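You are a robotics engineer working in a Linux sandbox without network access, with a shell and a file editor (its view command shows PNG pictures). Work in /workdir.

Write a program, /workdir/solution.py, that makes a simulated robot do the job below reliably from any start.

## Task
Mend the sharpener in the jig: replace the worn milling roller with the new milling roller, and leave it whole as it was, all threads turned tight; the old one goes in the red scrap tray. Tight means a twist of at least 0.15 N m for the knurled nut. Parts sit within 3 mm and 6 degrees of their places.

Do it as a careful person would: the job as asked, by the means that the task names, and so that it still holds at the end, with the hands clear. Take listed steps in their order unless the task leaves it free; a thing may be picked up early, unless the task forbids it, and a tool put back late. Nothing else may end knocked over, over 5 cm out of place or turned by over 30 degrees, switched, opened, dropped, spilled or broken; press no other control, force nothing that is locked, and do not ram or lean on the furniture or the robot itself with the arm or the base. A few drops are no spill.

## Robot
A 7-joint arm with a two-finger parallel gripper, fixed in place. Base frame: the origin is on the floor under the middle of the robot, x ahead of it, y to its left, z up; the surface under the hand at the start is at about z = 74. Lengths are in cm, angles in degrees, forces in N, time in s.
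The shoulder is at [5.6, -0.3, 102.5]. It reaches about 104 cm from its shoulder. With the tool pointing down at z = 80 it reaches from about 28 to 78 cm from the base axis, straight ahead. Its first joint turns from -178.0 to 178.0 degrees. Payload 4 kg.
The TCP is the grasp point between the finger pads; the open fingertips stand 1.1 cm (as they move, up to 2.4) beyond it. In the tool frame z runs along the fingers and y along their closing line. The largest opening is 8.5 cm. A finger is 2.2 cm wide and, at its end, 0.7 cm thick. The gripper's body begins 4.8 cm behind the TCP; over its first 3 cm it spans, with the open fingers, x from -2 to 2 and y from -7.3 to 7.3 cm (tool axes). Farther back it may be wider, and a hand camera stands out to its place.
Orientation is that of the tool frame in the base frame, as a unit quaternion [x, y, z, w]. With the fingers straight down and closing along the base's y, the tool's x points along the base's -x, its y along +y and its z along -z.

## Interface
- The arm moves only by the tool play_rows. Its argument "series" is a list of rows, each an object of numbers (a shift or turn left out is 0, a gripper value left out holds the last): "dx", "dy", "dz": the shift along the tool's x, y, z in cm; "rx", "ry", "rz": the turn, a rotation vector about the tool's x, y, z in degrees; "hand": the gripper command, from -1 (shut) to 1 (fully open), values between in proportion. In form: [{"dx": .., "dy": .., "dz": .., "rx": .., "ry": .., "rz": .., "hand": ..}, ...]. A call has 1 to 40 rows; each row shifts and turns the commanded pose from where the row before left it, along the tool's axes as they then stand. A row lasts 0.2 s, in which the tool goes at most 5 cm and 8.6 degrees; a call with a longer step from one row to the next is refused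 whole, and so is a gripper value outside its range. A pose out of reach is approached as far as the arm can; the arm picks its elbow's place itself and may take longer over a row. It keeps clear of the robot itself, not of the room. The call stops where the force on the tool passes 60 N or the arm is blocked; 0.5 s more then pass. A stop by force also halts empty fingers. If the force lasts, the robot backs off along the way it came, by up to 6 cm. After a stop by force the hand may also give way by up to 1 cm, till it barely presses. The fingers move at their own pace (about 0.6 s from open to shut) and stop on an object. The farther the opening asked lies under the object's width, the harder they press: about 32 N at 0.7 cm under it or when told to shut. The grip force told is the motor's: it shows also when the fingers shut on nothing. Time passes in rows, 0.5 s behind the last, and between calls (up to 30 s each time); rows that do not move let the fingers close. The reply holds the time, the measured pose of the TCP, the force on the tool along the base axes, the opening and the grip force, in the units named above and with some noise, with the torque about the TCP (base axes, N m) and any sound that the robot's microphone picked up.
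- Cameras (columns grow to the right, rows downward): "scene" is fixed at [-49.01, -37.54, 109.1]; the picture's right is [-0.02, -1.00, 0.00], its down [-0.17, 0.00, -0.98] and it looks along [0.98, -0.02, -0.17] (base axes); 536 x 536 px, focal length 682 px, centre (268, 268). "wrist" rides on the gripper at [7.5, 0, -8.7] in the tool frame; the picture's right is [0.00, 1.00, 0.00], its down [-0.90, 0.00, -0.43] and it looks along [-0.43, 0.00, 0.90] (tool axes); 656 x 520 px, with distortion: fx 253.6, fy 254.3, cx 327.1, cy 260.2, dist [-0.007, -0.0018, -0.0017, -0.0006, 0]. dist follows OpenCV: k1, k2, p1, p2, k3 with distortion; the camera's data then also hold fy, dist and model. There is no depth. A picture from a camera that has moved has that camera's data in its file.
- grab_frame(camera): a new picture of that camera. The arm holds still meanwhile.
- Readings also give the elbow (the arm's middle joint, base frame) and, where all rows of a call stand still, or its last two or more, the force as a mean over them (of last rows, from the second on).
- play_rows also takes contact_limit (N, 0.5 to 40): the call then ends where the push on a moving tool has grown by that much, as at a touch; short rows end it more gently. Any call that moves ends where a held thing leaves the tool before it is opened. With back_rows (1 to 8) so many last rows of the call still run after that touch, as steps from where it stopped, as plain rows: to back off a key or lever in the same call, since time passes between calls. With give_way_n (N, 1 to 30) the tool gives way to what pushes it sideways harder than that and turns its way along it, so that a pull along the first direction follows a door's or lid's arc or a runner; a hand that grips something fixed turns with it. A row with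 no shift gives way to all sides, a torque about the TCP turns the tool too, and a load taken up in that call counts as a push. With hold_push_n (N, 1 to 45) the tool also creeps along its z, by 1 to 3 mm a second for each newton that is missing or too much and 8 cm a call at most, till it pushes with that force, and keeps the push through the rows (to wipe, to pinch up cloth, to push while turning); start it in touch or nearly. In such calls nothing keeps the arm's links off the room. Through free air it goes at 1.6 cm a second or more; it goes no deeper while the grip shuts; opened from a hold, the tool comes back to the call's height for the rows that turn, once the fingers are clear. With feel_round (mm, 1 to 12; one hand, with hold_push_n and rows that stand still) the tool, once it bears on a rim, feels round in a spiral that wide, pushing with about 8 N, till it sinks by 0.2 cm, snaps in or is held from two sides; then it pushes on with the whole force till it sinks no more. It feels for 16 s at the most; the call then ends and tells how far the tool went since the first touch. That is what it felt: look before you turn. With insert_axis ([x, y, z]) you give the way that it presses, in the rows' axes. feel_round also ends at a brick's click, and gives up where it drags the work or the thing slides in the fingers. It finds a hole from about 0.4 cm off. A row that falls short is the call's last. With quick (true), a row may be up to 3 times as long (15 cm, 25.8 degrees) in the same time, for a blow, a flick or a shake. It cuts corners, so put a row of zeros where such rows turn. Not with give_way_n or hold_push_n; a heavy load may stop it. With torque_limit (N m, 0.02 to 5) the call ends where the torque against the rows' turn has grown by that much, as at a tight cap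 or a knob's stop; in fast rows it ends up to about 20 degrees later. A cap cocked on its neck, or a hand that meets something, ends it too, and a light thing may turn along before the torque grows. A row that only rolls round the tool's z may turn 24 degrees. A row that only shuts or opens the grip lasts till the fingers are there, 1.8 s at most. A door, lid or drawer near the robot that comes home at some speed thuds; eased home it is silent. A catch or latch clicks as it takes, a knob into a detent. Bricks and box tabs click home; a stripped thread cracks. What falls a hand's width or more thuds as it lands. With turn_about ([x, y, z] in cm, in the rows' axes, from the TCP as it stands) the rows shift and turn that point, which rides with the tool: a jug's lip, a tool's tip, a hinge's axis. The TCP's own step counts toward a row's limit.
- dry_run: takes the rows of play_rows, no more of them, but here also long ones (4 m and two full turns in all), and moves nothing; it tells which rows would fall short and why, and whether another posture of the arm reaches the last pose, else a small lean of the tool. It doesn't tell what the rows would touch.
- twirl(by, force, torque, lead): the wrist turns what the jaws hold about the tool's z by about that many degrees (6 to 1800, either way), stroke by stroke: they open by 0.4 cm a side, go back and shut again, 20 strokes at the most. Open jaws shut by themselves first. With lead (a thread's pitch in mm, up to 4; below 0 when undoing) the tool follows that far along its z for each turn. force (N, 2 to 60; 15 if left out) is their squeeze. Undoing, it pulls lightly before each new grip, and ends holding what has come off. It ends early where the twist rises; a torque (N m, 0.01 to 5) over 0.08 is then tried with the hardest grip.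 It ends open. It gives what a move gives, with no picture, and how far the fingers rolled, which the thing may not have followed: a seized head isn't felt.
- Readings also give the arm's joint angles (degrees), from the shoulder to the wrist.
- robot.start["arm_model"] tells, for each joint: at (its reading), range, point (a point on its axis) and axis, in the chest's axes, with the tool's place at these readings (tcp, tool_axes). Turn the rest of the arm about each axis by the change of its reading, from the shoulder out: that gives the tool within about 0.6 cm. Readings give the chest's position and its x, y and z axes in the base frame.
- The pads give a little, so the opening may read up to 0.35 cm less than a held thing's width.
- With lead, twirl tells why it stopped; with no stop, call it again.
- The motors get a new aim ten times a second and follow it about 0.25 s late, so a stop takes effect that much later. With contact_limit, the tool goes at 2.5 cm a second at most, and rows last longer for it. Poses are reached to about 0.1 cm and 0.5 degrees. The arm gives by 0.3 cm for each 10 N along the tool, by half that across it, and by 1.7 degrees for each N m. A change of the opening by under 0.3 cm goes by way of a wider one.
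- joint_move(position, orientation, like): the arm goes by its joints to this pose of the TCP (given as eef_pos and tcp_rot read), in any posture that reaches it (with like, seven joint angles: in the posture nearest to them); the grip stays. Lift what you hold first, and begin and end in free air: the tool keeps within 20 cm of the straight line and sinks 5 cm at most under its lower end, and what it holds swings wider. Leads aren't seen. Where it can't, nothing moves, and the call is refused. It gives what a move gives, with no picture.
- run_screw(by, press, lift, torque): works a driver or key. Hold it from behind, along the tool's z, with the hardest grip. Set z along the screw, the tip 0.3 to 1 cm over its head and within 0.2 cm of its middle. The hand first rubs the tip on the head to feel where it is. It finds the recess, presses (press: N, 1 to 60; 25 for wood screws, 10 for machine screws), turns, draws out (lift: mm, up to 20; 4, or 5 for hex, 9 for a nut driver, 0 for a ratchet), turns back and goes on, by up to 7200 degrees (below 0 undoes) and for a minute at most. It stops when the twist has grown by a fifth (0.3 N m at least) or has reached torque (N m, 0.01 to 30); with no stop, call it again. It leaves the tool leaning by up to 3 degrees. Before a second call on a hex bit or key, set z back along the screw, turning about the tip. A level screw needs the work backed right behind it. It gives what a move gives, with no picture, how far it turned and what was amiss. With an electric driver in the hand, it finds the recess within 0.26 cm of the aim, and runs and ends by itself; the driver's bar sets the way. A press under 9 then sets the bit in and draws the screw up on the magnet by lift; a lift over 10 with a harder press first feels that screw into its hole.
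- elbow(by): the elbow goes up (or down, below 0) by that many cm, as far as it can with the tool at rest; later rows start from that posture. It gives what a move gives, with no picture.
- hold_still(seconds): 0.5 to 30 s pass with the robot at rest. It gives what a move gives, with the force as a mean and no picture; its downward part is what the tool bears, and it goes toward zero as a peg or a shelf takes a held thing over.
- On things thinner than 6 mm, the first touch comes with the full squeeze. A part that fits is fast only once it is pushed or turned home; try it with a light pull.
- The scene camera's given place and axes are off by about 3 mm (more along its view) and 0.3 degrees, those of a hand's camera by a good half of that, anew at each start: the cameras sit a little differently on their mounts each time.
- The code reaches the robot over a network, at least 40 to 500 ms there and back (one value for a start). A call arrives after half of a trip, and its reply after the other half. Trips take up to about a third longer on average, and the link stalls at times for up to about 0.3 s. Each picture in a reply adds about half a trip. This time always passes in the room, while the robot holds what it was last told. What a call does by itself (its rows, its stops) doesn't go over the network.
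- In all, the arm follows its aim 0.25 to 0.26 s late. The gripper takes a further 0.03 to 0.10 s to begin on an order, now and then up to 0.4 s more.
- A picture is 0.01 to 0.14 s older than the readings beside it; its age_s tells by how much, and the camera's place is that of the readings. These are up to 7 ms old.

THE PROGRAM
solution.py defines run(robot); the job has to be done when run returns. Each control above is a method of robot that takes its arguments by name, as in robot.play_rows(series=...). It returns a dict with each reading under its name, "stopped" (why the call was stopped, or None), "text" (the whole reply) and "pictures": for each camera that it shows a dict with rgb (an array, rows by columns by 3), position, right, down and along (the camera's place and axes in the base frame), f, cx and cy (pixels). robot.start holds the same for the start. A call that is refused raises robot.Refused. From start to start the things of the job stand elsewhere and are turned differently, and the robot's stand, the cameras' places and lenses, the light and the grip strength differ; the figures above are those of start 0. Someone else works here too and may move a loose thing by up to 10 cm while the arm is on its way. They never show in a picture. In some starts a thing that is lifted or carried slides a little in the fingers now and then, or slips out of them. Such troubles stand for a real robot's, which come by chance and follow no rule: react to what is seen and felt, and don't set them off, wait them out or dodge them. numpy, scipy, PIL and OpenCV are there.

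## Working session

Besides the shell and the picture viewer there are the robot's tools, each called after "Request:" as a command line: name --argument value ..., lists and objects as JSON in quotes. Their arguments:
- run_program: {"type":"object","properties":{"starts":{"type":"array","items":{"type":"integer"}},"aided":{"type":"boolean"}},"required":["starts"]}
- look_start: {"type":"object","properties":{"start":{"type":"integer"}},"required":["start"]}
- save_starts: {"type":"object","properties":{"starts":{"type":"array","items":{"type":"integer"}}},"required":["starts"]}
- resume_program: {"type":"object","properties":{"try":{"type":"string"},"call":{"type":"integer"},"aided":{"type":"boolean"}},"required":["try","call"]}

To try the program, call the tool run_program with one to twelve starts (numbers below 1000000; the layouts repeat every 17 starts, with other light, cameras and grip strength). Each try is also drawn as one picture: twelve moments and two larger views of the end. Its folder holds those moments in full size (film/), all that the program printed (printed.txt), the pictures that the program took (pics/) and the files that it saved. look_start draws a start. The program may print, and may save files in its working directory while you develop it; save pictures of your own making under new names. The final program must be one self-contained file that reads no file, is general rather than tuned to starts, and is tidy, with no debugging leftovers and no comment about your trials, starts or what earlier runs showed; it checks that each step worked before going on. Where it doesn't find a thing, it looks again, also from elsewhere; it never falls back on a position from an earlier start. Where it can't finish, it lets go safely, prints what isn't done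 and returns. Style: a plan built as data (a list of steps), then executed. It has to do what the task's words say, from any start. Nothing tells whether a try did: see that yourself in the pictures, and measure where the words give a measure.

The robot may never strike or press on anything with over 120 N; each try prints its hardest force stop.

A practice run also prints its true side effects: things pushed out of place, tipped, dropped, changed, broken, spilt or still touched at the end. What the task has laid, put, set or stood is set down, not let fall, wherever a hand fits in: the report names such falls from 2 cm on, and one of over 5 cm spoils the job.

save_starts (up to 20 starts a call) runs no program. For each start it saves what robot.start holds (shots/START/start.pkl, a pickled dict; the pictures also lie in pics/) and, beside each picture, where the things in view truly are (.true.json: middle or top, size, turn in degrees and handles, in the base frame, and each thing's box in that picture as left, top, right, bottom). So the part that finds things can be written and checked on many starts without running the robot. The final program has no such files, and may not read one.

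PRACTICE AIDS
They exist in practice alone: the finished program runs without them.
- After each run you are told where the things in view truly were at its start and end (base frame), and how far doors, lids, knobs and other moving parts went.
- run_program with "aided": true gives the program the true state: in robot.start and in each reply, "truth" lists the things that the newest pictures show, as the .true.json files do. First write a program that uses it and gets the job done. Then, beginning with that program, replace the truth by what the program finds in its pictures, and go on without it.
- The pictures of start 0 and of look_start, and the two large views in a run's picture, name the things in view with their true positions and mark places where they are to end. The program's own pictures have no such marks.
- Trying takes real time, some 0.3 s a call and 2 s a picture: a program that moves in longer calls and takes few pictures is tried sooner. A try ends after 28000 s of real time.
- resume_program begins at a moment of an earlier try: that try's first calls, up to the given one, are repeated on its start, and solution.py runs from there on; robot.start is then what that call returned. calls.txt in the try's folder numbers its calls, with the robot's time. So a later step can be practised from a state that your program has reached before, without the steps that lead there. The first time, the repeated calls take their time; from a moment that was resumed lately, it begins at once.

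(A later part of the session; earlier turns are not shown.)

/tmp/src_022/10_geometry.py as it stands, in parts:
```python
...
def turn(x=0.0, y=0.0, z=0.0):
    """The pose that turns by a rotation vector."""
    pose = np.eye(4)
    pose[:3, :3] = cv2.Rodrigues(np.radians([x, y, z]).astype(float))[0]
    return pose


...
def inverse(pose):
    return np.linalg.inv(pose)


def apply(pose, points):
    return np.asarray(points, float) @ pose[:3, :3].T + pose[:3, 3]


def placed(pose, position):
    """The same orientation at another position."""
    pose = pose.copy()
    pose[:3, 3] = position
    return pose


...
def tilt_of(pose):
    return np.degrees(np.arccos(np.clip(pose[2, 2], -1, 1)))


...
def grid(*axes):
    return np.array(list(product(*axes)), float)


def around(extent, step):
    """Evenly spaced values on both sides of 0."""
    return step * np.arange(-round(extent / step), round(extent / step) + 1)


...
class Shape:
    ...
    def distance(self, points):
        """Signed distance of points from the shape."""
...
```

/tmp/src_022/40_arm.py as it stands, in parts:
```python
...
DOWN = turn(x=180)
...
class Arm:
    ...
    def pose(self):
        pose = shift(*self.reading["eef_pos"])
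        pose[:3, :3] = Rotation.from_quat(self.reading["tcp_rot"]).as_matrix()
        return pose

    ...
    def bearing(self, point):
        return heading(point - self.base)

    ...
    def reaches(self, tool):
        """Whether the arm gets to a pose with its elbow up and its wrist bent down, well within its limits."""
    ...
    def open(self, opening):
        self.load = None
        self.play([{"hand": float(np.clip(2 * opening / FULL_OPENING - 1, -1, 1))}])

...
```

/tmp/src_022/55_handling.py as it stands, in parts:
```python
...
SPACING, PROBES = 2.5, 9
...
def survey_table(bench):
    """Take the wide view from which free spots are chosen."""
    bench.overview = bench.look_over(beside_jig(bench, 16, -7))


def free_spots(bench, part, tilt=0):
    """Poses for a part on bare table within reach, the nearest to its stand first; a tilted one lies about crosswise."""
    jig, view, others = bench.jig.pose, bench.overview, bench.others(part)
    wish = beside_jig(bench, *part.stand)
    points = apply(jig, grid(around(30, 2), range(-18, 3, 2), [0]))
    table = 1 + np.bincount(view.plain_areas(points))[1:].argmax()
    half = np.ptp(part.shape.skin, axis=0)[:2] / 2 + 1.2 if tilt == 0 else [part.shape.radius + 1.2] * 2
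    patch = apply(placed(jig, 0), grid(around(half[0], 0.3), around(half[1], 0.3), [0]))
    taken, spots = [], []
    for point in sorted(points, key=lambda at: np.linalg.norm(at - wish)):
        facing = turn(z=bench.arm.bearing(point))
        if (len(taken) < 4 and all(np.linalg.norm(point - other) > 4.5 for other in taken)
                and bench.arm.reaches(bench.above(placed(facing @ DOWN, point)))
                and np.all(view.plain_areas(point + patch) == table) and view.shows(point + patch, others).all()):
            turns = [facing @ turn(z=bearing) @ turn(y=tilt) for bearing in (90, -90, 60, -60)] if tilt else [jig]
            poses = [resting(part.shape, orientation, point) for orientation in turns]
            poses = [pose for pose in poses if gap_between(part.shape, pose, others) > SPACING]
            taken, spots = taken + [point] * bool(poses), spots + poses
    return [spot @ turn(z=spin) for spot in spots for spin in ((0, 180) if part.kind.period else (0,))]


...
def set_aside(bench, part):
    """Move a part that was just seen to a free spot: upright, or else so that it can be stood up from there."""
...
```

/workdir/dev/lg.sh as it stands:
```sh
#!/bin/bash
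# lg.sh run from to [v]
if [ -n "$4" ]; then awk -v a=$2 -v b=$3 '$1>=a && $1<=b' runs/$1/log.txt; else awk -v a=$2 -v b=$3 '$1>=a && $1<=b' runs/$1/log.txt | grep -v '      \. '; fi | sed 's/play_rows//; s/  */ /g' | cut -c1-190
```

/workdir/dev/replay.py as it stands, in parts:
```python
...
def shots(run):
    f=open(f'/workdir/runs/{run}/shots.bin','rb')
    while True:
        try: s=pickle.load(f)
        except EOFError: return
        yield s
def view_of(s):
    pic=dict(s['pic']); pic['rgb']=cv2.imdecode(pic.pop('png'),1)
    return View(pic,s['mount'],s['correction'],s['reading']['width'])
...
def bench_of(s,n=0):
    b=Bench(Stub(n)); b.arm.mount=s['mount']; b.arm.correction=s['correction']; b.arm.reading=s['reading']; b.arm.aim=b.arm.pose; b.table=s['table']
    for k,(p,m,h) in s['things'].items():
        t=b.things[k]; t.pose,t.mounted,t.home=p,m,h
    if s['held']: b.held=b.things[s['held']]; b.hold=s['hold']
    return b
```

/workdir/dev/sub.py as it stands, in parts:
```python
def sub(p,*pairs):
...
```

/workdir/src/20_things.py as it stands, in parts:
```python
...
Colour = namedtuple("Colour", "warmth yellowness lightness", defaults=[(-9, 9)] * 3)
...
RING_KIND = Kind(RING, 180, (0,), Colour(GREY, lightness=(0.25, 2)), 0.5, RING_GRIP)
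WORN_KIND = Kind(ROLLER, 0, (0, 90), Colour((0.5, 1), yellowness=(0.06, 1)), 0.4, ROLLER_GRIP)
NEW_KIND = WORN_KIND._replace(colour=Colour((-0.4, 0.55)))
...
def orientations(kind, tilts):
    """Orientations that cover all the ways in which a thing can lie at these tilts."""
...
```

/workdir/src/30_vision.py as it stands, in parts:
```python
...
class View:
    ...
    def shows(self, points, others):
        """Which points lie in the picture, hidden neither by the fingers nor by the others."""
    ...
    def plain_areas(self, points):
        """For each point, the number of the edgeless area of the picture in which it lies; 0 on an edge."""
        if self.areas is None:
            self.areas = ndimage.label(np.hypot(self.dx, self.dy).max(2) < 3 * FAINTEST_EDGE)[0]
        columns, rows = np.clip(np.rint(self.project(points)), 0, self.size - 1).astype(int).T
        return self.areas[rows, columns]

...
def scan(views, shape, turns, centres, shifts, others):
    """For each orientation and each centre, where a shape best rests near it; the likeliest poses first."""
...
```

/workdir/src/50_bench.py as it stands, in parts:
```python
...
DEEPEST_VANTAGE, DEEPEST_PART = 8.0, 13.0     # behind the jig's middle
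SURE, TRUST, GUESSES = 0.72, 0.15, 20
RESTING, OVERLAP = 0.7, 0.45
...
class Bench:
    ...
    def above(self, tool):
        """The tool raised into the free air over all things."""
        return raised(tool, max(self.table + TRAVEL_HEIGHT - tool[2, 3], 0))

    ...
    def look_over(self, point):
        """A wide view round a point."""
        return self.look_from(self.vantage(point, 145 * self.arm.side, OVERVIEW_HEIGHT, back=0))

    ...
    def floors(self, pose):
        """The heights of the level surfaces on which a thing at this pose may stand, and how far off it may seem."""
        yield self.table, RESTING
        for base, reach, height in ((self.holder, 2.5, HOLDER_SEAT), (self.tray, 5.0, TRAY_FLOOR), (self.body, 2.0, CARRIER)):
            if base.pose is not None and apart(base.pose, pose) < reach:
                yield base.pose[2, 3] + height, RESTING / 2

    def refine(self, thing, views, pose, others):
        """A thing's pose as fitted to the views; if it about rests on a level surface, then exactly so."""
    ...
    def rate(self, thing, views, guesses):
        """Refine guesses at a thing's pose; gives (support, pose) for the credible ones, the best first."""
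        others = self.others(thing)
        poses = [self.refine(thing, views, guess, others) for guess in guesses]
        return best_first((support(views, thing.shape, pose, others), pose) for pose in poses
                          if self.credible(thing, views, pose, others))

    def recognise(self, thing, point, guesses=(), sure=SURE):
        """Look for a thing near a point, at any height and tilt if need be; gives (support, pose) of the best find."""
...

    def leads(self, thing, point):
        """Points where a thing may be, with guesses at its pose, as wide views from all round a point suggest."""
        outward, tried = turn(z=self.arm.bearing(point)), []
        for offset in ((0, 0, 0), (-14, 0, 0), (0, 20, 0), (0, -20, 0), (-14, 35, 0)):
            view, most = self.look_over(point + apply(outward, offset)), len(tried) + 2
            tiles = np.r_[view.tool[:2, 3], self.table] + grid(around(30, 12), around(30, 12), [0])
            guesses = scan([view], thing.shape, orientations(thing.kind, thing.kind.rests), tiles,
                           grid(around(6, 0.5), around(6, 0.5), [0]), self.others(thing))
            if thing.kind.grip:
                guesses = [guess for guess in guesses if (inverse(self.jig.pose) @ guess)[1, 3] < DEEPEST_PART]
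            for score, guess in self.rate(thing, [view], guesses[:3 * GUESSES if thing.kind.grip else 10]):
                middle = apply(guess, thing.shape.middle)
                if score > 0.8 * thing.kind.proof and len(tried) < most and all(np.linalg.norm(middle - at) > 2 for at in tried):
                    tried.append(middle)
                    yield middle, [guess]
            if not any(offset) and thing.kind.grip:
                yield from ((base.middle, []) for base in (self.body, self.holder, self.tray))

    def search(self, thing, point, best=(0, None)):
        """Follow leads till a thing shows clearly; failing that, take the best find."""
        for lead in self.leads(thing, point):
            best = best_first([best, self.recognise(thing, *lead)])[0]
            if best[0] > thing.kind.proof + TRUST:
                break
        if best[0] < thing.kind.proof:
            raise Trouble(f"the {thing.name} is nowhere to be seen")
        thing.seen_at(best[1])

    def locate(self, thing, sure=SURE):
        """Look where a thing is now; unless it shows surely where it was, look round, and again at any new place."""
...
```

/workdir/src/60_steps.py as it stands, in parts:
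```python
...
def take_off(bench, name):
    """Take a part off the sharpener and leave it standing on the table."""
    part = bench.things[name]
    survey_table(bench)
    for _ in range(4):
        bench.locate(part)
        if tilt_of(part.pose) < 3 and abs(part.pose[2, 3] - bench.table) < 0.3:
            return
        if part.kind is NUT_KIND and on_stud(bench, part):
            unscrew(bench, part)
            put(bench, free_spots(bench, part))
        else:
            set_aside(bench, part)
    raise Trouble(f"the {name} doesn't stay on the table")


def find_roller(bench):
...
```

```bash
cd /workdir; dev/lg.sh 023_start4 0 200 | grep -v -E "push|rate |1 goals" | cut -c1-170; echo; dev/lg.sh 025_start2 0 200 | grep -v -E "push|1 goals|scrap" | cut -c1-170
```

```text
 1 844.7 ===== take off the top
 8 856.0 recognise top 0.87 [ 43.82 -33.94 76.6 ] t180.0 y-132.3 cpu 0.2
 8 856.0 plan top t180 8 goals t0 None cpu 1.7
 8 856.0 plan top t180 0 goals None cpu 0.0
 8 856.0 plan top t180 0 goals None cpu 0.0
 8 856.0 DRAG top [ 43.82 -33.94 76.6 ] t180.0 y-132.3
 16 880.7 DRAGGED top [ 40.77 -28.65 76.6 ] t180.0 y-132.3 cpu 0.2
 21 888.4 recognise top 0.86 [ 39.5 -28.26 76.6 ] t180.0 y46.3 ERR [-0. 0.04 0. ] true tilt 180 dyaw 0.3 cpu 9.9
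 21 888.4 plan top t180 8 goals t0 None cpu 1.2
 21 888.4 plan top t180 0 goals None cpu 0.0
 21 888.4 plan top t180 0 goals None cpu 0.0
 21 888.4 DRAG top [ 39.5 -28.26 76.6 ] t180.0 y-133.7
 29 925.0 DRAGGED top [ 42.53 -33.43 76.6 ] t180.0 y-133.7 cpu 0.2
 34 932.5 recognise top 0.87 [ 43.88 -33.74 76.6 ] t180.0 y49.2 ERR [-0.02 -0.04 0. ] true tilt 180 dyaw 0.2 cpu 9.9
 34 932.5 plan top t180 8 goals t0 None cpu 1.3
 34 932.5 plan top t180 0 goals None cpu 0.0
 34 932.5 plan top t180 0 goals None cpu 0.0
 34 932.5 DRAG top [ 43.88 -33.74 76.6 ] t180.0 y-130.8
 42 970.2 DRAGGED top [ 38.64 -36.66 76.6 ] t180.0 y-130.8 cpu 0.2
 47 978.9 recognise top 0.87 [ 38.3 -37.21 76.6 ] t180.0 y-137.2 ERR [ 0. -0.01 0. ] true tilt 180 dyaw -0.2 cpu 0.2
 47 978.9 plan top t180 8 goals t0 None cpu 1.7
 47 978.9 plan top t180 0 goals None cpu 0.0
 47 978.9 plan top t180 0 goals None cpu 0.0
 47 978.9 DRAG top [ 38.3 -37.21 76.6 ] t180.0 y-137.2
 55 1006.2 DRAGGED top [ 43.36 -34.06 76.6 ] t180.0 y-137.2 cpu 0.3
 64 1020.9 recognise top 0.86 [ 43.92 -33.87 76.6 ] t180.0 y-144.8 ERR [0.02 0.03 0. ] true tilt 180 dyaw 0.2 cpu 0.2
 64 1020.9 plan top t180 8 goals t0 None cpu 1.6
 69 1020.9 plan top t180 4 goals t90 [ 42.9 -34.58 76.07] lean 60 twist 109 cpu 0.0
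 69 1020.9 PICK top
 81 1051.8 PUT top [ 30.02 -41.67 78.9 ] t90.0 y31.5
 83 1059.7 grip top moved [-0.01 0.02 0.04] tip 0.1 support 0.77 ERR [ 0.07 -0.02 0.06] true tilt 90 dyaw -80.5
 94 1078.0 recognise top 0.77 [ 29.98 -41.64 78.9 ] t90.0 y121.6 ERR [-0.01 0.04 0. ] true tilt 90 dyaw 89.6 cpu 0.3
 95 1078.0 plan top t90 8 goals t0 [ 31.91 -40.45 79.92] lean 45 twist 65 cpu 0.3
 95 1078.0 PICK top
 107 1100.8 PUT top [ 50.93 -41.01 74. ] t0.0 y-135.1
 109 1114.9 grip top moved [-0.02 -0. -0.03] tip 0.0 support 0.88 ERR [0.03 0.04 0. ] true tilt 0 dyaw 0.0
 121 1135.2 recognise top 0.92 [ 51. -41.09 74. ] t0.0 y45.0 ERR [0. 0.01 0. ] true tilt 0 dyaw -0.0 cpu 0.2

 1 713.0 ===== put the worn roller in the tray
 11 729.8 rate worn roller 2 views 1 guesses []
 11 729.8 rate worn roller 2 views 30 guesses [0.61 0.54 0.46 0.44] [ 36.34 -57.35 74.06] t6.1 y1.7 tone [0.72 0.23 0.29] ERR [1.17 1.04 0.55] true tilt 48
 11 729.8 recognise worn roller 0.61 [ 36.34 -57.35 74.06] t6.1 y1.7 ERR [1.17 1.04 0.55] true tilt 48 cpu 6.7
 15 741.9 rate worn roller 2 views 1 guesses [0.55] [ 36.41 -57.23 74.22] t8.7 y-79.4 tone [0.61 0.19 0.32] ERR [1.17 1.03 0.69] true tilt 48
 15 741.9 rate worn roller 2 views 30 guesses [0.75 0.62 0.62 0.58] [ 36.57 -57.13 74.49] t46.1 y-10.0 tone [0.78 0.24 0.25] ERR [ 0.03 -0.04 0.1 ] true tilt 48
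 15 741.9 recognise worn roller 0.75 [ 36.57 -57.13 74.49] t46.1 y-10.0 ERR [ 0.03 -0.04 0.1 ] true tilt 48 cpu 5.2
 15 741.9 plan worn roller t46 13 goals t0 None cpu 0.1
 16 741.9 plan worn roller t46 4 goals t0 [ 35.28 -58.67 79.06] lean 14 twist -73 cpu 0.0
 16 741.9 PICK worn roller
 21 760.7 rate worn roller 3 views 1 guesses [0.54] [ 36.18 -57.52 74.5 ] t47.0 y-128.0 tone [0.78 0.21 0.23] ERR [-0.35 -0.46 0.08] true tilt 48
 26 769.3 PUT worn roller [ 38.89 -33.18 73.99] t0.0 y-134.9
 28 786.5 grip worn roller moved [0.19 0.03 0.26] tip 5.6 support 0.44 ERR [-0.22 -0.43 0.53] true tilt 0
 39 803.4 rate worn roller 2 views 1 guesses []
 39 803.4 rate worn roller 2 views 30 guesses [0.85 0.82] [ 39.34 -32.43 73.99] t0.0 y-2.3 tone [0.52 0.18 0.38] ERR [ 0.04 0.07 -0.01] true tilt 0
 39 803.4 recognise worn roller 0.85 [ 39.34 -32.43 73.99] t0.0 y-2.3 ERR [ 0.04 0.07 -0.01] true tilt 0 cpu 4.6
 40 803.4 plan worn roller t0 13 goals t0 [ 38.86 -32.39 80.79] lean 15 twist -132 cpu 1.2
 40 803.4 PICK worn roller
 44 822.2 rate worn roller 3 views 1 guesses [0.77] [ 39.33 -32.44 73.99] t0.0 y-117.5 tone [0.61 0.21 0.34] ERR [ 0.03 0.06 -0.01] true tilt 0
 52 832.9 PUT worn roller [ 33.08 -67.39 74.39] t0.0 y46.1
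 55 853.9 grip worn roller moved [-0.09 0.02 -0. ] tip 0.3 support 0.71 ERR [ 0.16 -0.04 -0.09] true tilt 1
 72 881.1 rate worn roller 2 views 1 guesses [0.75] [ 32.91 -67.41 73.99] t0.0 y-145.7 tone [0.82 0.22 0.25] ERR [ 0.01 -0.01 -0.41] true tilt 0
 72 881.1 recognise worn roller 0.75 [ 32.91 -67.41 73.99] t0.0 y-145.7 ERR [ 0.01 -0.01 -0.41] true tilt 0 cpu 0.3
```

```bash
cd /workdir; python - <<'E'
exec(open('/workdir/dev/sub.py').read())
sub('20_things.py',("Colour((0.5, 1), yellowness=(0.06, 1))","Colour((0.35, 1), (0.06, 1), (0, 0.6))"))
sub('50_bench.py',
("""        yield self.table, RESTING
        for base""","""        for base"""),
("""                yield base.pose[2, 3] + height, RESTING / 2
""","""                yield base.pose[2, 3] + height, RESTING / 2
        yield self.table, RESTING
"""))
sub('55_handling.py',
(("    jig, view, others = bench.jig.pose, bench.overview","    wish = beside"),
'''    def bare(points):
        own = part.shape.distance(apply(inverse(part.pose), points)) < SPACING
        return np.all(own | (view.plain_areas(points) == table)) and view.shows(points, others).all()

    jig, view, others = bench.jig.pose, bench.overview, bench.others(part)
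'''),
("""                and bench.arm.reaches(bench.above(placed(facing @ DOWN, point)))
                and np.all(view.plain_areas(point + patch) == table) and view.shows(point + patch, others).all()):
""","""                and bench.arm.reaches(bench.above(placed(facing @ DOWN, point))) and bare(point + patch)):
"""),
("""        set_aside(bench, part)
        bench.locate(part)
""","""        set_aside(bench, part)
        survey_table(bench)
        bench.locate(part)
"""))
sub('60_steps.py',("""    survey_table(bench)
    for _ in range(4):
        bench.locate(part)
""","""    for _ in range(4):
        survey_table(bench)
        bench.locate(part)
"""))
E
cat > /tmp/t.py <<'E'
exec(open('/workdir/dev/replay.py').read())
for s in shots('022_start8'):
    if s['cam']=='wrist' and 219<=s['n']<=262 and s['reading']['eef_pos'][2]>104:
        b=bench_of(s,8); th=b.things['ring gear']; view=view_of(s)
        tiles = np.r_[view.tool[:2, 3], b.table] + grid(around(30, 12), around(30, 12), [0])
        g=scan([view], th.shape, orientations(th.kind, th.kind.rests), tiles, grid(around(6, 0.5), around(6, 0.5), [0]), b.others(th))
        g=[q for q in g if (inverse(b.jig.pose) @ q)[1, 3] < DEEPEST_PART]
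        print(s['n'],[(apply(q,th.shape.middle)-[39.1,-42,75.3])[:2].round().tolist() for q in g[:8]])
last=[]
for s in shots('022_start8'):
    if s['cam']=='wrist': last=(last+[s])[-2:]
    if s['n']==225: break
b=bench_of(s,8); th=b.things['ring gear']; views=[view_of(x) for x in last]; b.look_at=lambda p:views
sc,p=b.recognise(th,np.array([39.6,-41.5,75])); print(sc,apply(p,th.shape.middle),tilt_of(p))
E
python /tmp/t.py
```

```text
221 [[1.0, 6.0], [0.0, -0.0], [1.0, 6.0], [0.0, -0.0], [0.0, -0.0], [0.0, -0.0], [-3.0, -15.0], [1.0, 6.0]]
227 [[0.0, 0.0], [1.0, 6.0], [0.0, 0.0], [-2.0, -15.0], [-2.0, -14.0], [-11.0, -30.0], [-2.0, -13.0], [1.0, 6.0]]
245 [[2.0, 6.0], [0.0, 0.0], [1.0, 6.0], [-3.0, -17.0], [-2.0, -17.0], [0.0, 0.0], [0.0, -0.0], [-2.0, -14.0]]
247 [[-0.0, -0.0], [1.0, 6.0], [-0.0, -0.0], [-1.0, -13.0], [-1.0, -14.0], [-0.0, -0.0], [1.0, 6.0], [-5.0, -16.0]]
249 [[0.0, 1.0], [-21.0, -45.0], [2.0, 7.0], [1.0, 1.0], [-22.0, -45.0], [-22.0, -45.0], [-0.0, 0.0], [0.0, 0.0]]
255 [[1.0, 6.0], [1.0, 5.0], [0.0, 6.0], [-1.0, -1.0], [-1.0, -1.0], [-1.0, -0.0], [-1.0, -0.0], [-0.0, -1.0]]
257 [[1.0, 6.0], [1.0, 6.0], [-0.0, -0.0], [-0.0, -0.0], [1.0, 6.0], [-0.0, -0.0], [-3.0, -15.0], [0.0, -0.0]]
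0.8293718887227707 [ 39.09 -41.87  75.27] 15.432665965263396
```

```bash
cd /workdir; python - <<'E'
exec(open('/workdir/dev/sub.py').read())
sub('50_bench.py',
(("    def leads(self","    def search"),
'''    def leads(self, thing, point):
        """Points where a thing may be, with guesses at its pose, as wide views from all round a point suggest."""
        outward, tried, loose = turn(z=self.arm.bearing(point)), [], bool(thing.kind.grip)
        for offset in ((0, 0, 0), (-14, 0, 0), (0, 20, 0), (0, -20, 0), (-14, 35, 0)):
            view, most = self.look_over(point + apply(outward, offset)), len(tried) + 2 + loose
            tiles = np.r_[view.tool[:2, 3], self.table] + grid(around(30, 12), around(30, 12), [0])
            guesses = scan([view], thing.shape, orientations(thing.kind, thing.kind.rests), tiles,
                           grid(around(6, 0.5), around(6, 0.5), [0]), self.others(thing))
            if loose:
                guesses = [guess for guess in guesses if (inverse(self.jig.pose) @ guess)[1, 3] < DEEPEST_PART]
            likely = [pose for score, pose in self.rate(thing, [view], guesses[:3 * GUESSES if loose else 10])
                      if score > 0.8 * thing.kind.proof]
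            for guess in likely + guesses[:3 * loose]:
                middle = apply(guess, thing.shape.middle)
                if len(tried) < most and all(np.linalg.norm(middle - at) > 2 for at in tried):
                    tried.append(middle)
                    yield middle, [guess]
            if loose and not any(offset):
                yield from ((base.middle, []) for base in (self.body, self.holder, self.tray))

'''))
E
dev/build.sh dev/stress.py; rm -rf /tmp/src_026; cp -r src /tmp/src_026; awk 'length>120{print FILENAME":"FNR": "length}' src/*.py
```

```text
1705 solution.py
src/30_vision.py:172: 121
src/30_vision.py:210: 127
src/30_vision.py:216: 122
src/30_vision.py:225: 134
src/30_vision.py:239: 122
src/40_arm.py:73: 130
src/50_bench.py:67: 123
src/50_bench.py:123: 126
src/50_bench.py:140: 121
src/50_bench.py:146: 122
src/50_bench.py:152: 125
src/50_bench.py:154: 123
src/50_bench.py:174: 126
src/55_handling.py:82: 121
src/55_handling.py:225: 122
src/55_handling.py:231: 124
src/55_handling.py:288: 122
src/60_steps.py:36: 129
src/60_steps.py:48: 124
src/60_steps.py:170: 128
src/60_steps.py:184: 122
```

Request:
run_program --starts '[0,1,2,3,5,7,8,9,10,12,14,16]' --aided true

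```text
start 0: the program ran to its end; ended at 1269 s after 575 calls; force stops 0; side effects: sm worn was dropped, not set down; picture: runs/026_start0/film.png
truly, at the start (base frame, cm): new milling roller middle [18.8, -51.5, 78.3], turned -140.0 degrees; ring gear middle [39.6, -38.2, 85.3], turned -135.0 degrees; sharpener top middle [39.6, -38.2, 87.0], turned -135.0 degrees; knurled nut middle [42.4, -35.3, 88.3], turned -135.0 degrees; knurled nut middle [36.8, -41.0, 88.3], turned -135.0 degrees; worn milling roller middle [38.8, -37.4, 83.6], turned -135.0 degrees; red scrap tray top [29.7, -56.6, 74.4], turned -135.0 degrees; sharpener body middle [39.6, -38.2, 81.5], turned -135.0 degrees; roller holder middle [18.8, -51.5, 75.6], turned -140.0 degrees
truly, at the end (base frame, cm): new milling roller middle [18.8, -51.5, 78.3], turned -140.0 degrees; ring gear middle [50.9, -26.8, 74.4], turned -135.0 degrees; sharpener top middle [43.9, -19.8, 75.3], turned -135.0 degrees; knurled nut middle [52.3, -14.1, 75.2], turned 166.0 degrees; knurled nut middle [56.5, -18.3, 75.2], turned -158.0 degrees; worn milling roller middle [35.5, -43.9, 77.8], turned -112.0 degrees; red scrap tray top [29.7, -56.6, 74.4], turned -135.0 degrees; sharpener body middle [39.5, -38.2, 81.5], turned -135.0 degrees; scrap tray middle [29.7, -56.6, 75.4], turned -135.0 degrees
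DROP first nut [-8. -1. 14.]
DROP first nut [-24.  -2.   5.]
DROP second nut [-5. -0. 16.]
DROP top [-8. -5. 15.]
DROP worn roller [ 7.  1. 15.]
put the worn roller in the tray: the arm fell short of its way
put the worn roller in the tray: the arm fell short of its way
put the worn roller in the tray: the arm fell short of its way
put the worn roller in the tray: the arm fell short of its way
put the worn roller in the tray: the arm fell short of its way
put the worn roller in the tray: the arm fell short of its way
put the worn roller in the tray: the arm fell short of its way
Not done: put the worn roller in the tray; put in the new roller; put on the ring gear; put on the top; screw on the second nut; screw on the first nut; see that the worn roller is still in the tray

start 1: the program ran to its end; ended at 1525 s after 391 calls; force stops 0; side effects: sm lid on the floor; picture: runs/026_start1/film.png
truly, at the start (base frame, cm): new milling roller middle [23.8, -54.3, 78.3], turned -102.0 degrees; ring gear middle [43.1, -41.7, 85.3], turned -135.0 degrees; sharpener top middle [43.1, -41.7, 87.0], turned -135.0 degrees; knurled nut middle [46.0, -38.9, 88.3], turned -135.0 degrees; knurled nut middle [40.3, -44.5, 88.3], turned -135.0 degrees; worn milling roller middle [42.4, -40.9, 83.6], turned -135.0 degrees; red scrap tray top [33.2, -60.1, 74.4], turned -135.0 degrees; sharpener body middle [43.1, -41.7, 81.5], turned -135.0 degrees
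truly, at the end (base frame, cm): new milling roller middle [23.8, -54.3, 78.3], turned -102.0 degrees; ring gear middle [43.1, -41.7, 85.3], turned -135.0 degrees; sharpener top middle [27.2, -6.5, 2.6], turned 142.0 degrees; knurled nut middle [51.9, -26.1, 75.2], turned 17.0 degrees; knurled nut middle [60.2, -21.9, 75.2], turned 44.0 degrees; worn milling roller middle [42.3, -41.0, 83.6], turned -135.0 degrees
DROP first nut [-17.  -5.   3.]
DROP top [-6. -5. 15.]
DROP top [-16. -13.   9.]
take off the top: the top is nowhere to be seen
take off the top: the top is nowhere to be seen
Not done: take off the top; take off the ring gear; find the worn roller; put the worn roller in the tray; put in the new roller; put on the ring gear; put on the top; screw on the second nut; screw on the first nut; see that the worn roller is still in the tray

start 2: the program ran to its end; ended at 1582 s after 702 calls; force stops 0; side effects: none; picture: runs/026_start2/film.png
truly, at the start (base frame, cm): new milling roller middle [24.7, -48.4, 78.3], turned -110.0 degrees; ring gear middle [43.1, -48.8, 85.3], turned -135.0 degrees; sharpener top middle [43.1, -48.8, 87.0], turned -135.0 degrees; knurled nut middle [46.0, -46.0, 88.3], turned -135.0 degrees; knurled nut middle [40.3, -51.6, 88.3], turned -135.0 degrees; worn milling roller middle [42.4, -48.0, 83.6], turned -135.0 degrees; red scrap tray top [33.2, -67.2, 74.4], turned -135.0 degrees; roller holder middle [24.7, -48.4, 75.6], turned -110.0 degrees
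truly, at the end (base frame, cm): new milling roller middle [35.1, -48.1, 76.9], turned -110.0 degrees; ring gear middle [54.5, -37.4, 74.4], turned -135.0 degrees; sharpener top middle [47.3, -30.3, 75.3], turned -135.0 degrees; knurled nut middle [55.7, -24.6, 75.2], turned 27.0 degrees; knurled nut middle [60.1, -28.8, 75.2], turned 120.0 degrees; worn milling roller middle [33.1, -67.2, 77.3], turned -154.0 degrees; sharpener body middle [43.2, -48.8, 81.5], turned -135.0 degrees; roller holder middle [24.7, -48.4, 75.6], turned -110.0 degrees; scrap tray middle [33.2, -67.2, 75.4], turned -135.0 degrees
DROP first nut [-12.  -3.   6.]
DROP first nut [-26.  -8.   1.]
DROP second nut [-6. -1. 15.]
DROP second nut [-28.   4.   4.]
DROP ring gear [-10.   0.  15.]
DROP worn roller [11.  3.  5.]
DROP new roller [ 5. -6. 12.]
put in the new roller: the fingers didn't close on the part
put in the new roller: the new roller is no longer where it was
put in the new roller: the new roller is no longer where it was
put in the new roller: the new roller is no longer where it was
put in the new roller: the new roller is no longer where it was
put in the new roller: the fingers didn't close on the part
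put in the new roller: the new roller is no longer where it was
Not done: put in the new roller; put on the ring gear; put on the top; screw on the second nut; screw on the first nut; see that the worn roller is still in the tray

start 3: the program ran to its end; ended at 1949 s after 848 calls; force stops 0; side effects: none; picture: runs/026_start3/film.png
truly, at the start (base frame, cm): new milling roller middle [11.3, -47.1, 78.3], turned -135.0 degrees; ring gear middle [32.5, -45.2, 85.3], turned -135.0 degrees; sharpener top middle [32.5, -45.2, 87.0], turned -135.0 degrees; knurled nut middle [35.4, -42.4, 88.3], turned -135.0 degrees; knurled nut middle [29.7, -48.1, 88.3], turned -135.0 degrees; worn milling roller middle [31.8, -44.5, 83.6], turned -135.0 degrees; red scrap tray top [22.6, -63.6, 74.4], turned -135.0 degrees; sharpener body middle [32.5, -45.2, 81.5], turned -135.0 degrees; roller holder middle [11.3, -47.1, 75.6], turned -135.0 degrees
truly, at the end (base frame, cm): new milling roller middle [31.7, -44.4, 83.6], turned -67.0 degrees; ring gear middle [32.5, -45.2, 85.3], turned -134.0 degrees; sharpener top middle [32.5, -45.2, 87.0], turned -134.0 degrees; knurled nut middle [35.3, -42.4, 88.9], turned 40.0 degrees; knurled nut middle [29.7, -48.1, 88.9], turned -153.0 degrees; worn milling roller middle [22.5, -63.5, 77.3], turned -136.0 degrees; red scrap tray top [22.6, -63.6, 74.4], turned -135.0 degrees; scrap tray middle [22.6, -63.6, 75.4], turned -135.0 degrees; sharpener body middle [32.5, -45.2, 81.5], turned -135.0 degrees; roller holder middle [11.3, -47.0, 75.6], turned -135.0 degrees; leaflet middle [56.3, -52.6, 87.3], turned -137.0 degrees
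DROP first nut [-6. -1. 15.]
take off the second nut: the part slipped out of the fingers
DROP top [-11.  -7.   6.]
DROP ring gear [-12.   0.   7.]
DROP ring gear [-17.   0.   4.]
DROP worn roller [20.  6.  3.]
DROP new roller [ 5. -5. 12.]
put in the new roller: the new roller is no longer where it was
put on the top: the part slipped out of the fingers
DROP top [-15. -11.   8.]
screw on the second nut: the part slipped out of the fingers
DROP second nut [-26.  -2.   2.]
screw on the second nut: the part slipped out of the fingers
The sharpener is mended.

start 5: the program ran to its end; ended at 1394 s after 583 calls; force stops 0; side effects: none; picture: runs/026_start5/film.png
truly, at the start (base frame, cm): new milling roller middle [27.7, -49.2, 78.3], turned -126.0 degrees; ring gear middle [43.1, -41.7, 85.3], turned -135.0 degrees; sharpener top middle [43.1, -41.7, 87.0], turned -135.0 degrees; knurled nut middle [46.0, -38.9, 88.3], turned -135.0 degrees; knurled nut middle [40.3, -44.5, 88.3], turned -135.0 degrees; worn milling roller middle [42.4, -40.9, 83.6], turned -135.0 degrees; red scrap tray top [33.2, -60.1, 74.4], turned -135.0 degrees; sharpener body middle [43.1, -41.7, 81.5], turned -135.0 degrees
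truly, at the end (base frame, cm): new milling roller middle [42.4, -40.9, 83.6], turned -109.0 degrees; ring gear middle [43.2, -41.7, 85.3], turned -135.0 degrees; sharpener top middle [43.2, -41.8, 87.0], turned -135.0 degrees; knurled nut middle [46.0, -38.9, 88.9], turned 15.0 degrees; knurled nut middle [40.4, -44.6, 88.9], turned 16.0 degrees; worn milling roller middle [33.1, -60.0, 77.3], turned -151.0 degrees; red scrap tray top [33.2, -60.1, 74.4], turned -135.0 degrees; scrap tray middle [33.2, -60.1, 75.4], turned -135.0 degrees; roller holder middle [27.6, -49.2, 75.6], turned -126.0 degrees; sharpener body middle [43.2, -41.7, 81.5], turned -135.0 degrees; leaflet middle [70.3, -59.0, 87.3], turned -122.0 degrees
DROP top [-9. -6. 13.]
DROP top [-11.  -8.   6.]
DROP ring gear [-9. -8.  9.]
DROP first nut [-15.  -4.   3.]
The sharpener is mended.

start 7: the program ran to its end; ended at 1576 s after 578 calls; force stops 0; side effects: none; picture: runs/026_start7/film.png
truly, at the start (base frame, cm): new milling roller middle [31.2, -59.5, 78.3], turned -104.0 degrees; ring gear middle [50.2, -48.8, 85.3], turned -135.0 degrees; sharpener top middle [50.2, -48.8, 87.0], turned -135.0 degrees; knurled nut middle [53.0, -46.0, 88.3], turned -135.0 degrees; knurled nut middle [47.4, -51.6, 88.3], turned -135.0 degrees; worn milling roller middle [49.4, -48.0, 83.6], turned -135.0 degrees; red scrap tray top [40.3, -67.2, 74.4], turned -135.0 degrees; sharpener body middle [50.2, -48.8, 81.5], turned -135.0 degrees; roller holder middle [31.2, -59.5, 75.6], turned -104.0 degrees
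truly, at the end (base frame, cm): new milling roller middle [48.6, -48.5, 83.6], turned -99.0 degrees; ring gear middle [61.6, -37.4, 74.4], turned -135.0 degrees; sharpener top middle [54.5, -30.3, 75.3], turned -135.0 degrees; knurled nut middle [63.0, -24.7, 75.2], turned 29.0 degrees; knurled nut middle [67.2, -29.0, 75.2], turned 38.0 degrees; worn milling roller middle [40.7, -65.2, 77.3], turned -178.0 degrees; red scrap tray top [40.3, -67.2, 74.4], turned -135.0 degrees; sharpener body middle [50.2, -48.8, 81.5], turned -135.0 degrees; scrap tray middle [40.3, -67.2, 75.4], turned -135.0 degrees; roller holder middle [31.2, -59.5, 75.6], turned -104.0 degrees; leaflet middle [66.7, -74.2, 87.3], turned -142.0 degrees
DROP second nut [ 2. -0. 16.]
DROP top [-6. -4. 15.]
DROP ring gear [-1.  0. 15.]
put the worn roller in the tray: the worn roller can't be set down as it is held
put the worn roller in the tray: the part slipped out of the fingers
DROP worn roller [18.  5.  3.]
DROP new roller [ 1. -1. 12.]
put in the new roller: the new roller can't be got at where it lies
put in the new roller: the new roller can't be got at where it lies
put in the new roller: the new roller can't be got at where it lies
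put in the new roller: the new roller can't be got at where it lies
put in the new roller: the new roller can't be got at where it lies
put in the new roller: the new roller can't be got at where it lies
put in the new roller: the new roller can't be got at where it lies
Not done: put in the new roller; put on the ring gear; put on the top; screw on the second nut; screw on the first nut; see that the worn roller is still in the tray

start 8: the program ran to its end; ended at 2259 s after 990 calls; force stops 0; side effects: sm nut0 on the floor; picture: runs/026_start8/film.png
truly, at the start (base frame, cm): new milling roller middle [17.6, -52.5, 78.3], turned -133.0 degrees; ring gear middle [36.1, -55.9, 85.3], turned -135.0 degrees; sharpener top middle [36.1, -55.9, 87.0], turned -135.0 degrees; knurled nut middle [38.9, -53.0, 88.3], turned -135.0 degrees; knurled nut middle [33.2, -58.7, 88.3], turned -135.0 degrees; worn milling roller middle [35.3, -55.1, 83.6], turned -135.0 degrees; red scrap tray top [26.2, -74.2, 74.4], turned -135.0 degrees; roller holder middle [17.6, -52.5, 75.6], turned -133.0 degrees
truly, at the end (base frame, cm): sharpener body middle [36.1, -55.8, 81.5], turned -135.0 degrees; roller holder middle [17.5, -52.4, 75.6], turned -133.0 degrees
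DROP top [-11.  -7.  13.]
DROP top [-8. -5. 15.]
DROP second nut [-12.  -1.   6.]
DROP second nut [-9. -1. 13.]
DROP first nut [-8. -1. 14.]
screw on the first nut: the arm fell short of its way
screw on the first nut: the arm fell short of its way
screw on the first nut: the arm fell short of its way
screw on the first nut: the arm fell short of its way
screw on the first nut: the arm fell short of its way
screw on the first nut: the arm fell short of its way
screw on the first nut: the arm fell short of its way
Not done: screw on the first nut; see that the worn roller is still in the tray

start 9: the program ran to its end; ended at 1152 s after 559 calls; force stops 0; side effects: none; picture: runs/026_start9/film.png
truly, at the start (base frame, cm): new milling roller middle [22.4, -53.0, 78.3], turned -112.0 degrees; ring gear middle [39.6, -52.3, 85.3], turned -135.0 degrees; sharpener top middle [39.6, -52.3, 87.0], turned -135.0 degrees; knurled nut middle [42.4, -49.5, 88.3], turned -135.0 degrees; knurled nut middle [36.8, -55.2, 88.3], turned -135.0 degrees; worn milling roller middle [38.8, -51.5, 83.6], turned -135.0 degrees; red scrap tray top [29.7, -70.7, 74.4], turned -135.0 degrees; roller holder middle [22.4, -53.0, 75.6], turned -112.0 degrees
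truly, at the end (base frame, cm): new milling roller middle [38.7, -51.5, 83.6], turned -87.0 degrees; ring gear middle [39.6, -52.3, 85.3], turned -135.0 degrees; sharpener top middle [39.5, -52.3, 87.0], turned -135.0 degrees; knurled nut middle [42.3, -49.5, 88.9], turned 11.0 degrees; knurled nut middle [36.7, -55.1, 88.9], turned 84.0 degrees; worn milling roller middle [29.7, -70.6, 77.3], turned -120.0 degrees; red scrap tray top [29.7, -70.7, 74.4], turned -135.0 degrees; sharpener body middle [39.5, -52.3, 81.5], turned -135.0 degrees; scrap tray middle [29.7, -70.7, 75.4], turned -135.0 degrees; roller holder middle [22.4, -52.9, 75.6], turned -112.0 degrees; leaflet middle [58.3, -74.9, 87.3], turned -144.0 degrees
DROP second nut [-12.  -1.   7.]
The sharpener is mended.

start 10: the program ran to its end; ended at 1607 s after 745 calls; force stops 0; side effects: none; picture: runs/026_start10/film.png
truly, at the start (base frame, cm): new milling roller middle [29.0, -43.1, 78.3], turned -112.0 degrees; ring gear middle [43.1, -48.8, 85.3], turned -135.0 degrees; sharpener top middle [43.1, -48.8, 87.0], turned -135.0 degrees; knurled nut middle [46.0, -46.0, 88.3], turned -135.0 degrees; knurled nut middle [40.3, -51.6, 88.3], turned -135.0 degrees; worn milling roller middle [42.4, -48.0, 83.6], turned -135.0 degrees; red scrap tray top [33.2, -67.2, 74.4], turned -135.0 degrees; sharpener body middle [43.1, -48.8, 81.5], turned -135.0 degrees; roller holder middle [29.0, -43.1, 75.6], turned -112.0 degrees
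truly, at the end (base frame, cm): new milling roller middle [42.4, -48.0, 83.6], turned -112.0 degrees; ring gear middle [43.2, -48.8, 85.3], turned -135.0 degrees; sharpener top middle [43.2, -48.8, 87.0], turned -135.0 degrees; knurled nut middle [46.0, -46.0, 88.9], turned 114.0 degrees; knurled nut middle [40.4, -51.6, 88.9], turned 3.0 degrees; worn milling roller middle [33.0, -67.1, 77.3], turned -158.0 degrees; red scrap tray top [33.2, -67.2, 74.4], turned -135.0 degrees; scrap tray middle [33.2, -67.2, 75.4], turned -135.0 degrees; sharpener body middle [43.2, -48.8, 81.5], turned -135.0 degrees; roller holder middle [29.0, -43.0, 75.6], turned -112.0 degrees; leaflet middle [59.4, -75.3, 87.3], turned -133.0 degrees
DROP first nut [-14.  -3.   3.]
take off the ring gear: the part slipped out of the fingers
take off the ring gear: the fingers didn't close on the part
take off the ring gear: the fingers didn't close on the part
take off the ring gear: the fingers don't get round the ring gear
DROP ring gear [-29. -10.   3.]
DROP worn roller [20.  6.  3.]
put on the ring gear: the ring gear is no longer where it was
DROP top [-1. -1. 15.]
DROP first nut [-12.  -1.   4.]
The sharpener is mended.

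start 12: the program ran to its end; ended at 1629 s after 377 calls; force stops 0; side effects: sm lid on the floor; picture: runs/026_start12/film.png
truly, at the start (base frame, cm): new milling roller middle [20.5, -57.4, 78.3], turned -138.0 degrees; ring gear middle [36.1, -55.9, 85.3], turned -135.0 degrees; sharpener top middle [36.1, -55.9, 87.0], turned -135.0 degrees; knurled nut middle [38.9, -53.0, 88.3], turned -135.0 degrees; knurled nut middle [33.2, -58.7, 88.3], turned -135.0 degrees; worn milling roller middle [35.3, -55.1, 83.6], turned -135.0 degrees; red scrap tray top [26.2, -74.2, 74.4], turned -135.0 degrees; roller holder middle [20.5, -57.4, 75.6], turned -138.0 degrees
truly, at the end (base frame, cm): new milling roller middle [20.5, -57.4, 78.3], turned -138.0 degrees; ring gear middle [36.0, -55.8, 85.3], turned -135.0 degrees; sharpener top middle [18.1, -23.5, 1.3], turned -74.0 degrees; knurled nut middle [41.7, -47.0, 75.2], turned 19.0 degrees; knurled nut middle [52.9, -36.0, 75.2], turned 38.0 degrees; worn milling roller middle [35.3, -55.1, 83.6], turned -135.0 degrees
DROP first nut [-10.  -2.   9.]
DROP second nut [-0. -0. 16.]
DROP top [-1. -1. 15.]
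take off the top: the top is nowhere to be seen
take off the top: the top is nowhere to be seen
Not done: take off the top; take off the ring gear; find the worn roller; put the worn roller in the tray; put in the new roller; put on the ring gear; put on the top; screw on the second nut; screw on the first nut; see that the worn roller is still in the tray

start 14: the program ran to its end; ended at 1116 s after 493 calls; force stops 0; side effects: none; picture: runs/026_start14/film.png
truly, at the start (base frame, cm): new milling roller middle [34.8, -36.4, 78.3], turned -160.0 degrees; ring gear middle [50.2, -41.7, 85.3], turned -135.0 degrees; sharpener top middle [50.2, -41.7, 87.0], turned -135.0 degrees; knurled nut middle [53.0, -38.9, 88.3], turned -135.0 degrees; knurled nut middle [47.4, -44.5, 88.3], turned -135.0 degrees; worn milling roller middle [49.4, -40.9, 83.6], turned -135.0 degrees; red scrap tray top [40.3, -60.1, 74.4], turned -135.0 degrees; roller holder middle [34.8, -36.4, 75.6], turned -160.0 degrees; sharpener body middle [50.2, -41.7, 81.5], turned -135.0 degrees
truly, at the end (base frame, cm): new milling roller middle [46.9, -40.1, 79.6], turned 179.0 degrees; ring gear middle [61.5, -30.4, 74.4], turned -135.0 degrees; sharpener top middle [54.3, -23.2, 75.3], turned -135.0 degrees; knurled nut middle [62.8, -17.6, 75.2], turned 17.0 degrees; knurled nut middle [67.1, -21.8, 75.2], turned -94.0 degrees; worn milling roller middle [40.3, -60.1, 77.3], turned -164.0 degrees; red scrap tray top [40.3, -60.1, 74.4], turned -135.0 degrees; sharpener body middle [50.2, -41.8, 81.5], turned -135.0 degrees; roller holder middle [34.9, -36.3, 75.6], turned -160.0 degrees; scrap tray middle [40.3, -60.1, 75.4], turned -135.0 degrees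; leaflet middle [79.3, -58.3, 87.3], turned -143.0 degrees
DROP second nut [-7. -1. 15.]
DROP second nut [-21.  -2.   4.]
DROP top [-11.  -7.   9.]
DROP new roller [ 1. -3. 12.]
put in the new roller: the new roller can't be got at where it lies
put in the new roller: the fingers don't get round the new roller
put in the new roller: the new roller can't be got at where it lies
put in the new roller: the new roller can't be got at where it lies
put in the new roller: the fingers don't get round the new roller
put in the new roller: the new roller can't be got at where it lies
put in the new roller: the new roller can't be got at where it lies
Not done: put in the new roller; put on the ring gear; put on the top; screw on the second nut; screw on the first nut; see that the worn roller is still in the tray

start 16: the program ran to its end; ended at 842 s after 401 calls; force stops 0; side effects: sm worn was dropped, not set down; picture: runs/026_start16/film.png
truly, at the start (base frame, cm): new milling roller middle [23.5, -54.7, 78.3], turned -129.0 degrees; ring gear middle [43.1, -55.9, 85.3], turned -135.0 degrees; sharpener top middle [43.1, -55.9, 87.0], turned -135.0 degrees; knurled nut middle [46.0, -53.0, 88.3], turned -135.0 degrees; knurled nut middle [40.3, -58.7, 88.3], turned -135.0 degrees; worn milling roller middle [42.4, -55.1, 83.6], turned -135.0 degrees; red scrap tray top [33.2, -74.2, 74.4], turned -135.0 degrees
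truly, at the end (base frame, cm): new milling roller middle [23.5, -54.7, 78.3], turned -129.0 degrees; ring gear middle [44.3, -31.7, 74.4], turned -135.0 degrees; sharpener top middle [45.7, -42.5, 75.3], turned -165.0 degrees; knurled nut middle [55.7, -31.7, 75.2], turned 28.0 degrees; knurled nut middle [59.9, -35.8, 75.2], turned 33.0 degrees; worn milling roller middle [36.6, -64.5, 74.7], turned 133.0 degrees; red scrap tray top [32.3, -75.1, 74.4], turned -128.0 degrees; sharpener body middle [43.1, -55.8, 81.5], turned -135.0 degrees; leaflet middle [51.7, -79.0, 87.3], turned -135.0 degrees; scrap tray middle [32.3, -75.1, 75.4], turned -128.0 degrees; roller holder middle [23.5, -54.7, 75.6], turned -129.0 degrees
DROP top [-11.  -7.  13.]
DROP ring gear [-4. -3. 15.]
DROP worn roller [ 8.  2. 11.]
put the worn roller in the tray: the worn roller can't be got at where it lies
put the worn roller in the tray: the worn roller can't be got at where it lies
put the worn roller in the tray: the worn roller can't be got at where it lies
put the worn roller in the tray: the worn roller can't be got at where it lies
put the worn roller in the tray: the worn roller can't be got at where it lies
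put the worn roller in the tray: the worn roller can't be got at where it lies
put the worn roller in the tray: the worn roller can't be got at where it lies
Not done: put the worn roller in the tray; put in the new roller; put on the ring gear; put on the top; screw on the second nut; screw on the first nut; see that the worn roller is still in the tray
```

```bash
cd /workdir; f(){ grep -m1 -n "fell short" runs/$1/log.txt | awk '{print $2}'; }; n=$(grep -m1 "fell short" runs/026_start0/log.txt | awk '{print $1}'); dev/lg.sh 026_start0 $((n-14)) $((n+5)) v | cut -c1-165; echo; n=$(grep -m1 "fell short" runs/026_start8/log.txt | awk '{print $1}'); dev/lg.sh 026_start8 $((n-8)) $((n+4)) v | cut -c1-165; n=$(grep "DROP first" runs/026_start8/log.txt | tail -1| awk '{print $1}');  dev/lg.sh 026_start8 $n $((n+14)) | cut -c1-165
```

```text
 543 1196.4 . 8 [ 27.05 -58.62 93.96] j[ 10 81 -78] F [-0.2 -0.2 0.9] tz -0.01 w 1.84 g 0 
 545 1200.8 . 18 [ 21.5 -60.25 93.87] j[33 84 56] F [-0.4 -0.2 0.4] tz 0.01 w 1.84 g 0 
 546 1200.8 rate worn roller 2 views 1 guesses []
 546 1200.8 rate worn roller 2 views 30 guesses []
 546 1200.8 recognise worn roller 0.00 cpu 8.7
 547 1213.5 . 17 [ 56.64 -12.41 105.99] j[ 43 98 116] F [-0.4 0.5 -1.6] tz -0.01 w 1.84 g 0 
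 548 1213.5 rate worn roller 1 views 60 guesses []
 549 1227.6 . 10 [28.07 6.75 94.2 ] j[14 53 61] F [ 0.5 0.6 -0.9] tz -0.03 w 1.84 g 0 
 551 1232.6 . 18 [25.75 11.82 94.21] j[ 3 52 -76] F [ 0.2 0.3 -0.4] tz -0.04 w 1.84 g 0 
 552 1232.6 rate worn roller 2 views 1 guesses []
 552 1232.6 rate worn roller 2 views 20 guesses []
 552 1232.6 recognise worn roller 0.00 cpu 5.7
 553 1240.1 . 5 [36.62 -2.1 94.22] j[-21 58 -47] F [-0.6 0.2 0.4] tz 0.02 w 1.84 g 0 
 555 1244.4 . 18 [35.75 -7.49 94.1 ] j[-12 55 94] F [-0.2 -0.7 -0.4] tz 0.01 w 1.84 g 0 
 556 1244.4 rate worn roller 2 views 1 guesses []
 556 1244.4 rate worn roller 2 views 20 guesses []
 556 1244.4 recognise worn roller 0.00 cpu 4.7
 557 1251.6 . 9 [ 33.68 -27.11 94.04] j[-50 84 134] F [ 0.6 0.8 -0.2] tz -0.01 w 1.84 g 0 
 557 1251.6 !! recognise Trouble('the arm fell short of its way')
 557 1251.6 ===== put the worn roller in the tray
 558 1254.3 . 11 [ 45.93 -21.97 106.18] j[-31 90 175] F [ 0. -0.1 1.4] tz 0.02 w 1.84 g 0 
 560 1255.8 . 15 [ 43.32 -26.73 104.55] j[-43 95 175] F [ 0.8 -0.4 -0.6] tz -0.01 w 1.84 g 0 
 560 1255.8 !! recognise Trouble('the arm fell short of its way')
 560 1255.8 ===== put the worn roller in the tray
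 561 1256.9 . 3 [ 45.84 -21.87 105.97] j[-31 90 175] F [-0.9 -1.5 0. ] tz 0.02 w 1.84 g 0 

 976 2233.6 . 10 [ 25.78 -12.45 94.03] j[37 65 27] F [ 0.5 -0.6 0.4] tz 0.01 w 3.03 g 0 
 978 2238.2 . 18 [27.9 -7.18 93.98] j[ 3 51 -77] F [ 0. -0.3 -0.5] tz -0.01 w 3.03 g 0 
 979 2238.2 rate first nut 2 views 1 guesses [0.11] [25.57 -9.94 75.29] t90.0 y-52.6 tone [0.13 0.06 0.64] ERR [ -6.67 49.39 -13.61] true tilt 0
 979 2238.2 rate first nut 2 views 20 guesses [0.33 0.32 0.3 0.28] [23.46 -9.82 75.29] t90.0 y-89.9 tone [0.09 0.04 0.59] ERR [ -8.54 48.78 -13.61] true tilt 0
 979 2238.2 recognise first nut 0.33 [23.46 -9.82 75.29] t90.0 y-89.9 ERR [ -8.54 48.78 -13.61] true tilt 0 cpu 2.6
 980 2243.5 . 9 [61.64 -2.25 93.66] j[-32 78 -49] F [ 1.5 0.5 -0.4] tz 0.02 w 3.03 g 0 
 982 2248.1 . 18 [60.92 -8.1 94.01] j[-30 77 96] F [ 0.9 1. -0.3] tz 0.00 w 3.03 g 0 
 983 2248.1 rate first nut 2 views 1 guesses []
 983 2248.1 rate first nut 2 views 20 guesses [0.25 0.22 0.18 0.13] [57.11 -1.01 75.92] t106.6 y78.7 tone [0.13 0.06 0.31] ERR [ 24.73 56.78 -13.32] true tilt 0
 983 2248.1 recognise first nut 0.25 [57.11 -1.01 75.92] t106.6 y78.7 ERR [ 24.73 56.78 -13.32] true tilt 0 cpu 2.6
 984 2254.0 . 16 [ 32.64 -27.99 100.84] j[-40 86 157] F [ 0.1 0.4 -0.3] tz -0.01 w 3.03 g 0 
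 984 2254.0 !! search Trouble('the arm fell short of its way')
 984 2254.0 ===== screw on the first nut
 985 2254.9 . 5 [ 32.79 -28.07 100.93] j[-41 87 158] F [-0.1 -0.4 0.5] tz -0.01 w 3.03 g 0 
 985 2254.9 ===== screw on the first nut
 986 2255.8 . 5 [ 32.91 -28.17 101.04] j[-41 87 158] F [ 0.5 0.2 -0.1] tz 0.02 w 3.03 g 0 
 986 2255.8 ===== screw on the first nut
 987 2256.6 . 5 [ 33.02 -28.24 101.13] j[-41 87 158] F [ 0.1 -0.7 -0.2] tz -0.01 w 3.03 g 0 
 987 2256.6 ===== screw on the first nut
 988 2257.5 . 5 [ 33.18 -28.29 101.23] j[-41 87 158] F [ 0.2 -1.1 -0.5] tz -0.01 w 3.03 g 0 
 988 2257.5 ===== screw on the first nut
 743 1595.3 DROP first nut at [-8.13 -1.46 14.25]
 745 1597.5 !! put Trouble('dropped')
 745 1597.5 ===== screw on the first nut
 753 1610.7 examine [ 36.11 -55.75 74.01] t0.0 y-135.0 in jig [-0. 0.02] corr [ 0.03 0.02 -0.17] [ 0.2 0.05 -0.32] ERR [0.01 0.05 0.06] true tilt 0 dyaw -0.0 {'body'
 757 1617.3 rate first nut 2 views 1 guesses []
 757 1617.3 rate first nut 2 views 30 guesses []
 757 1617.3 recognise first nut 0.00 cpu 4.3
 757 1617.3 SEARCH first nut [ 40.78 -48.91 89.45]
```

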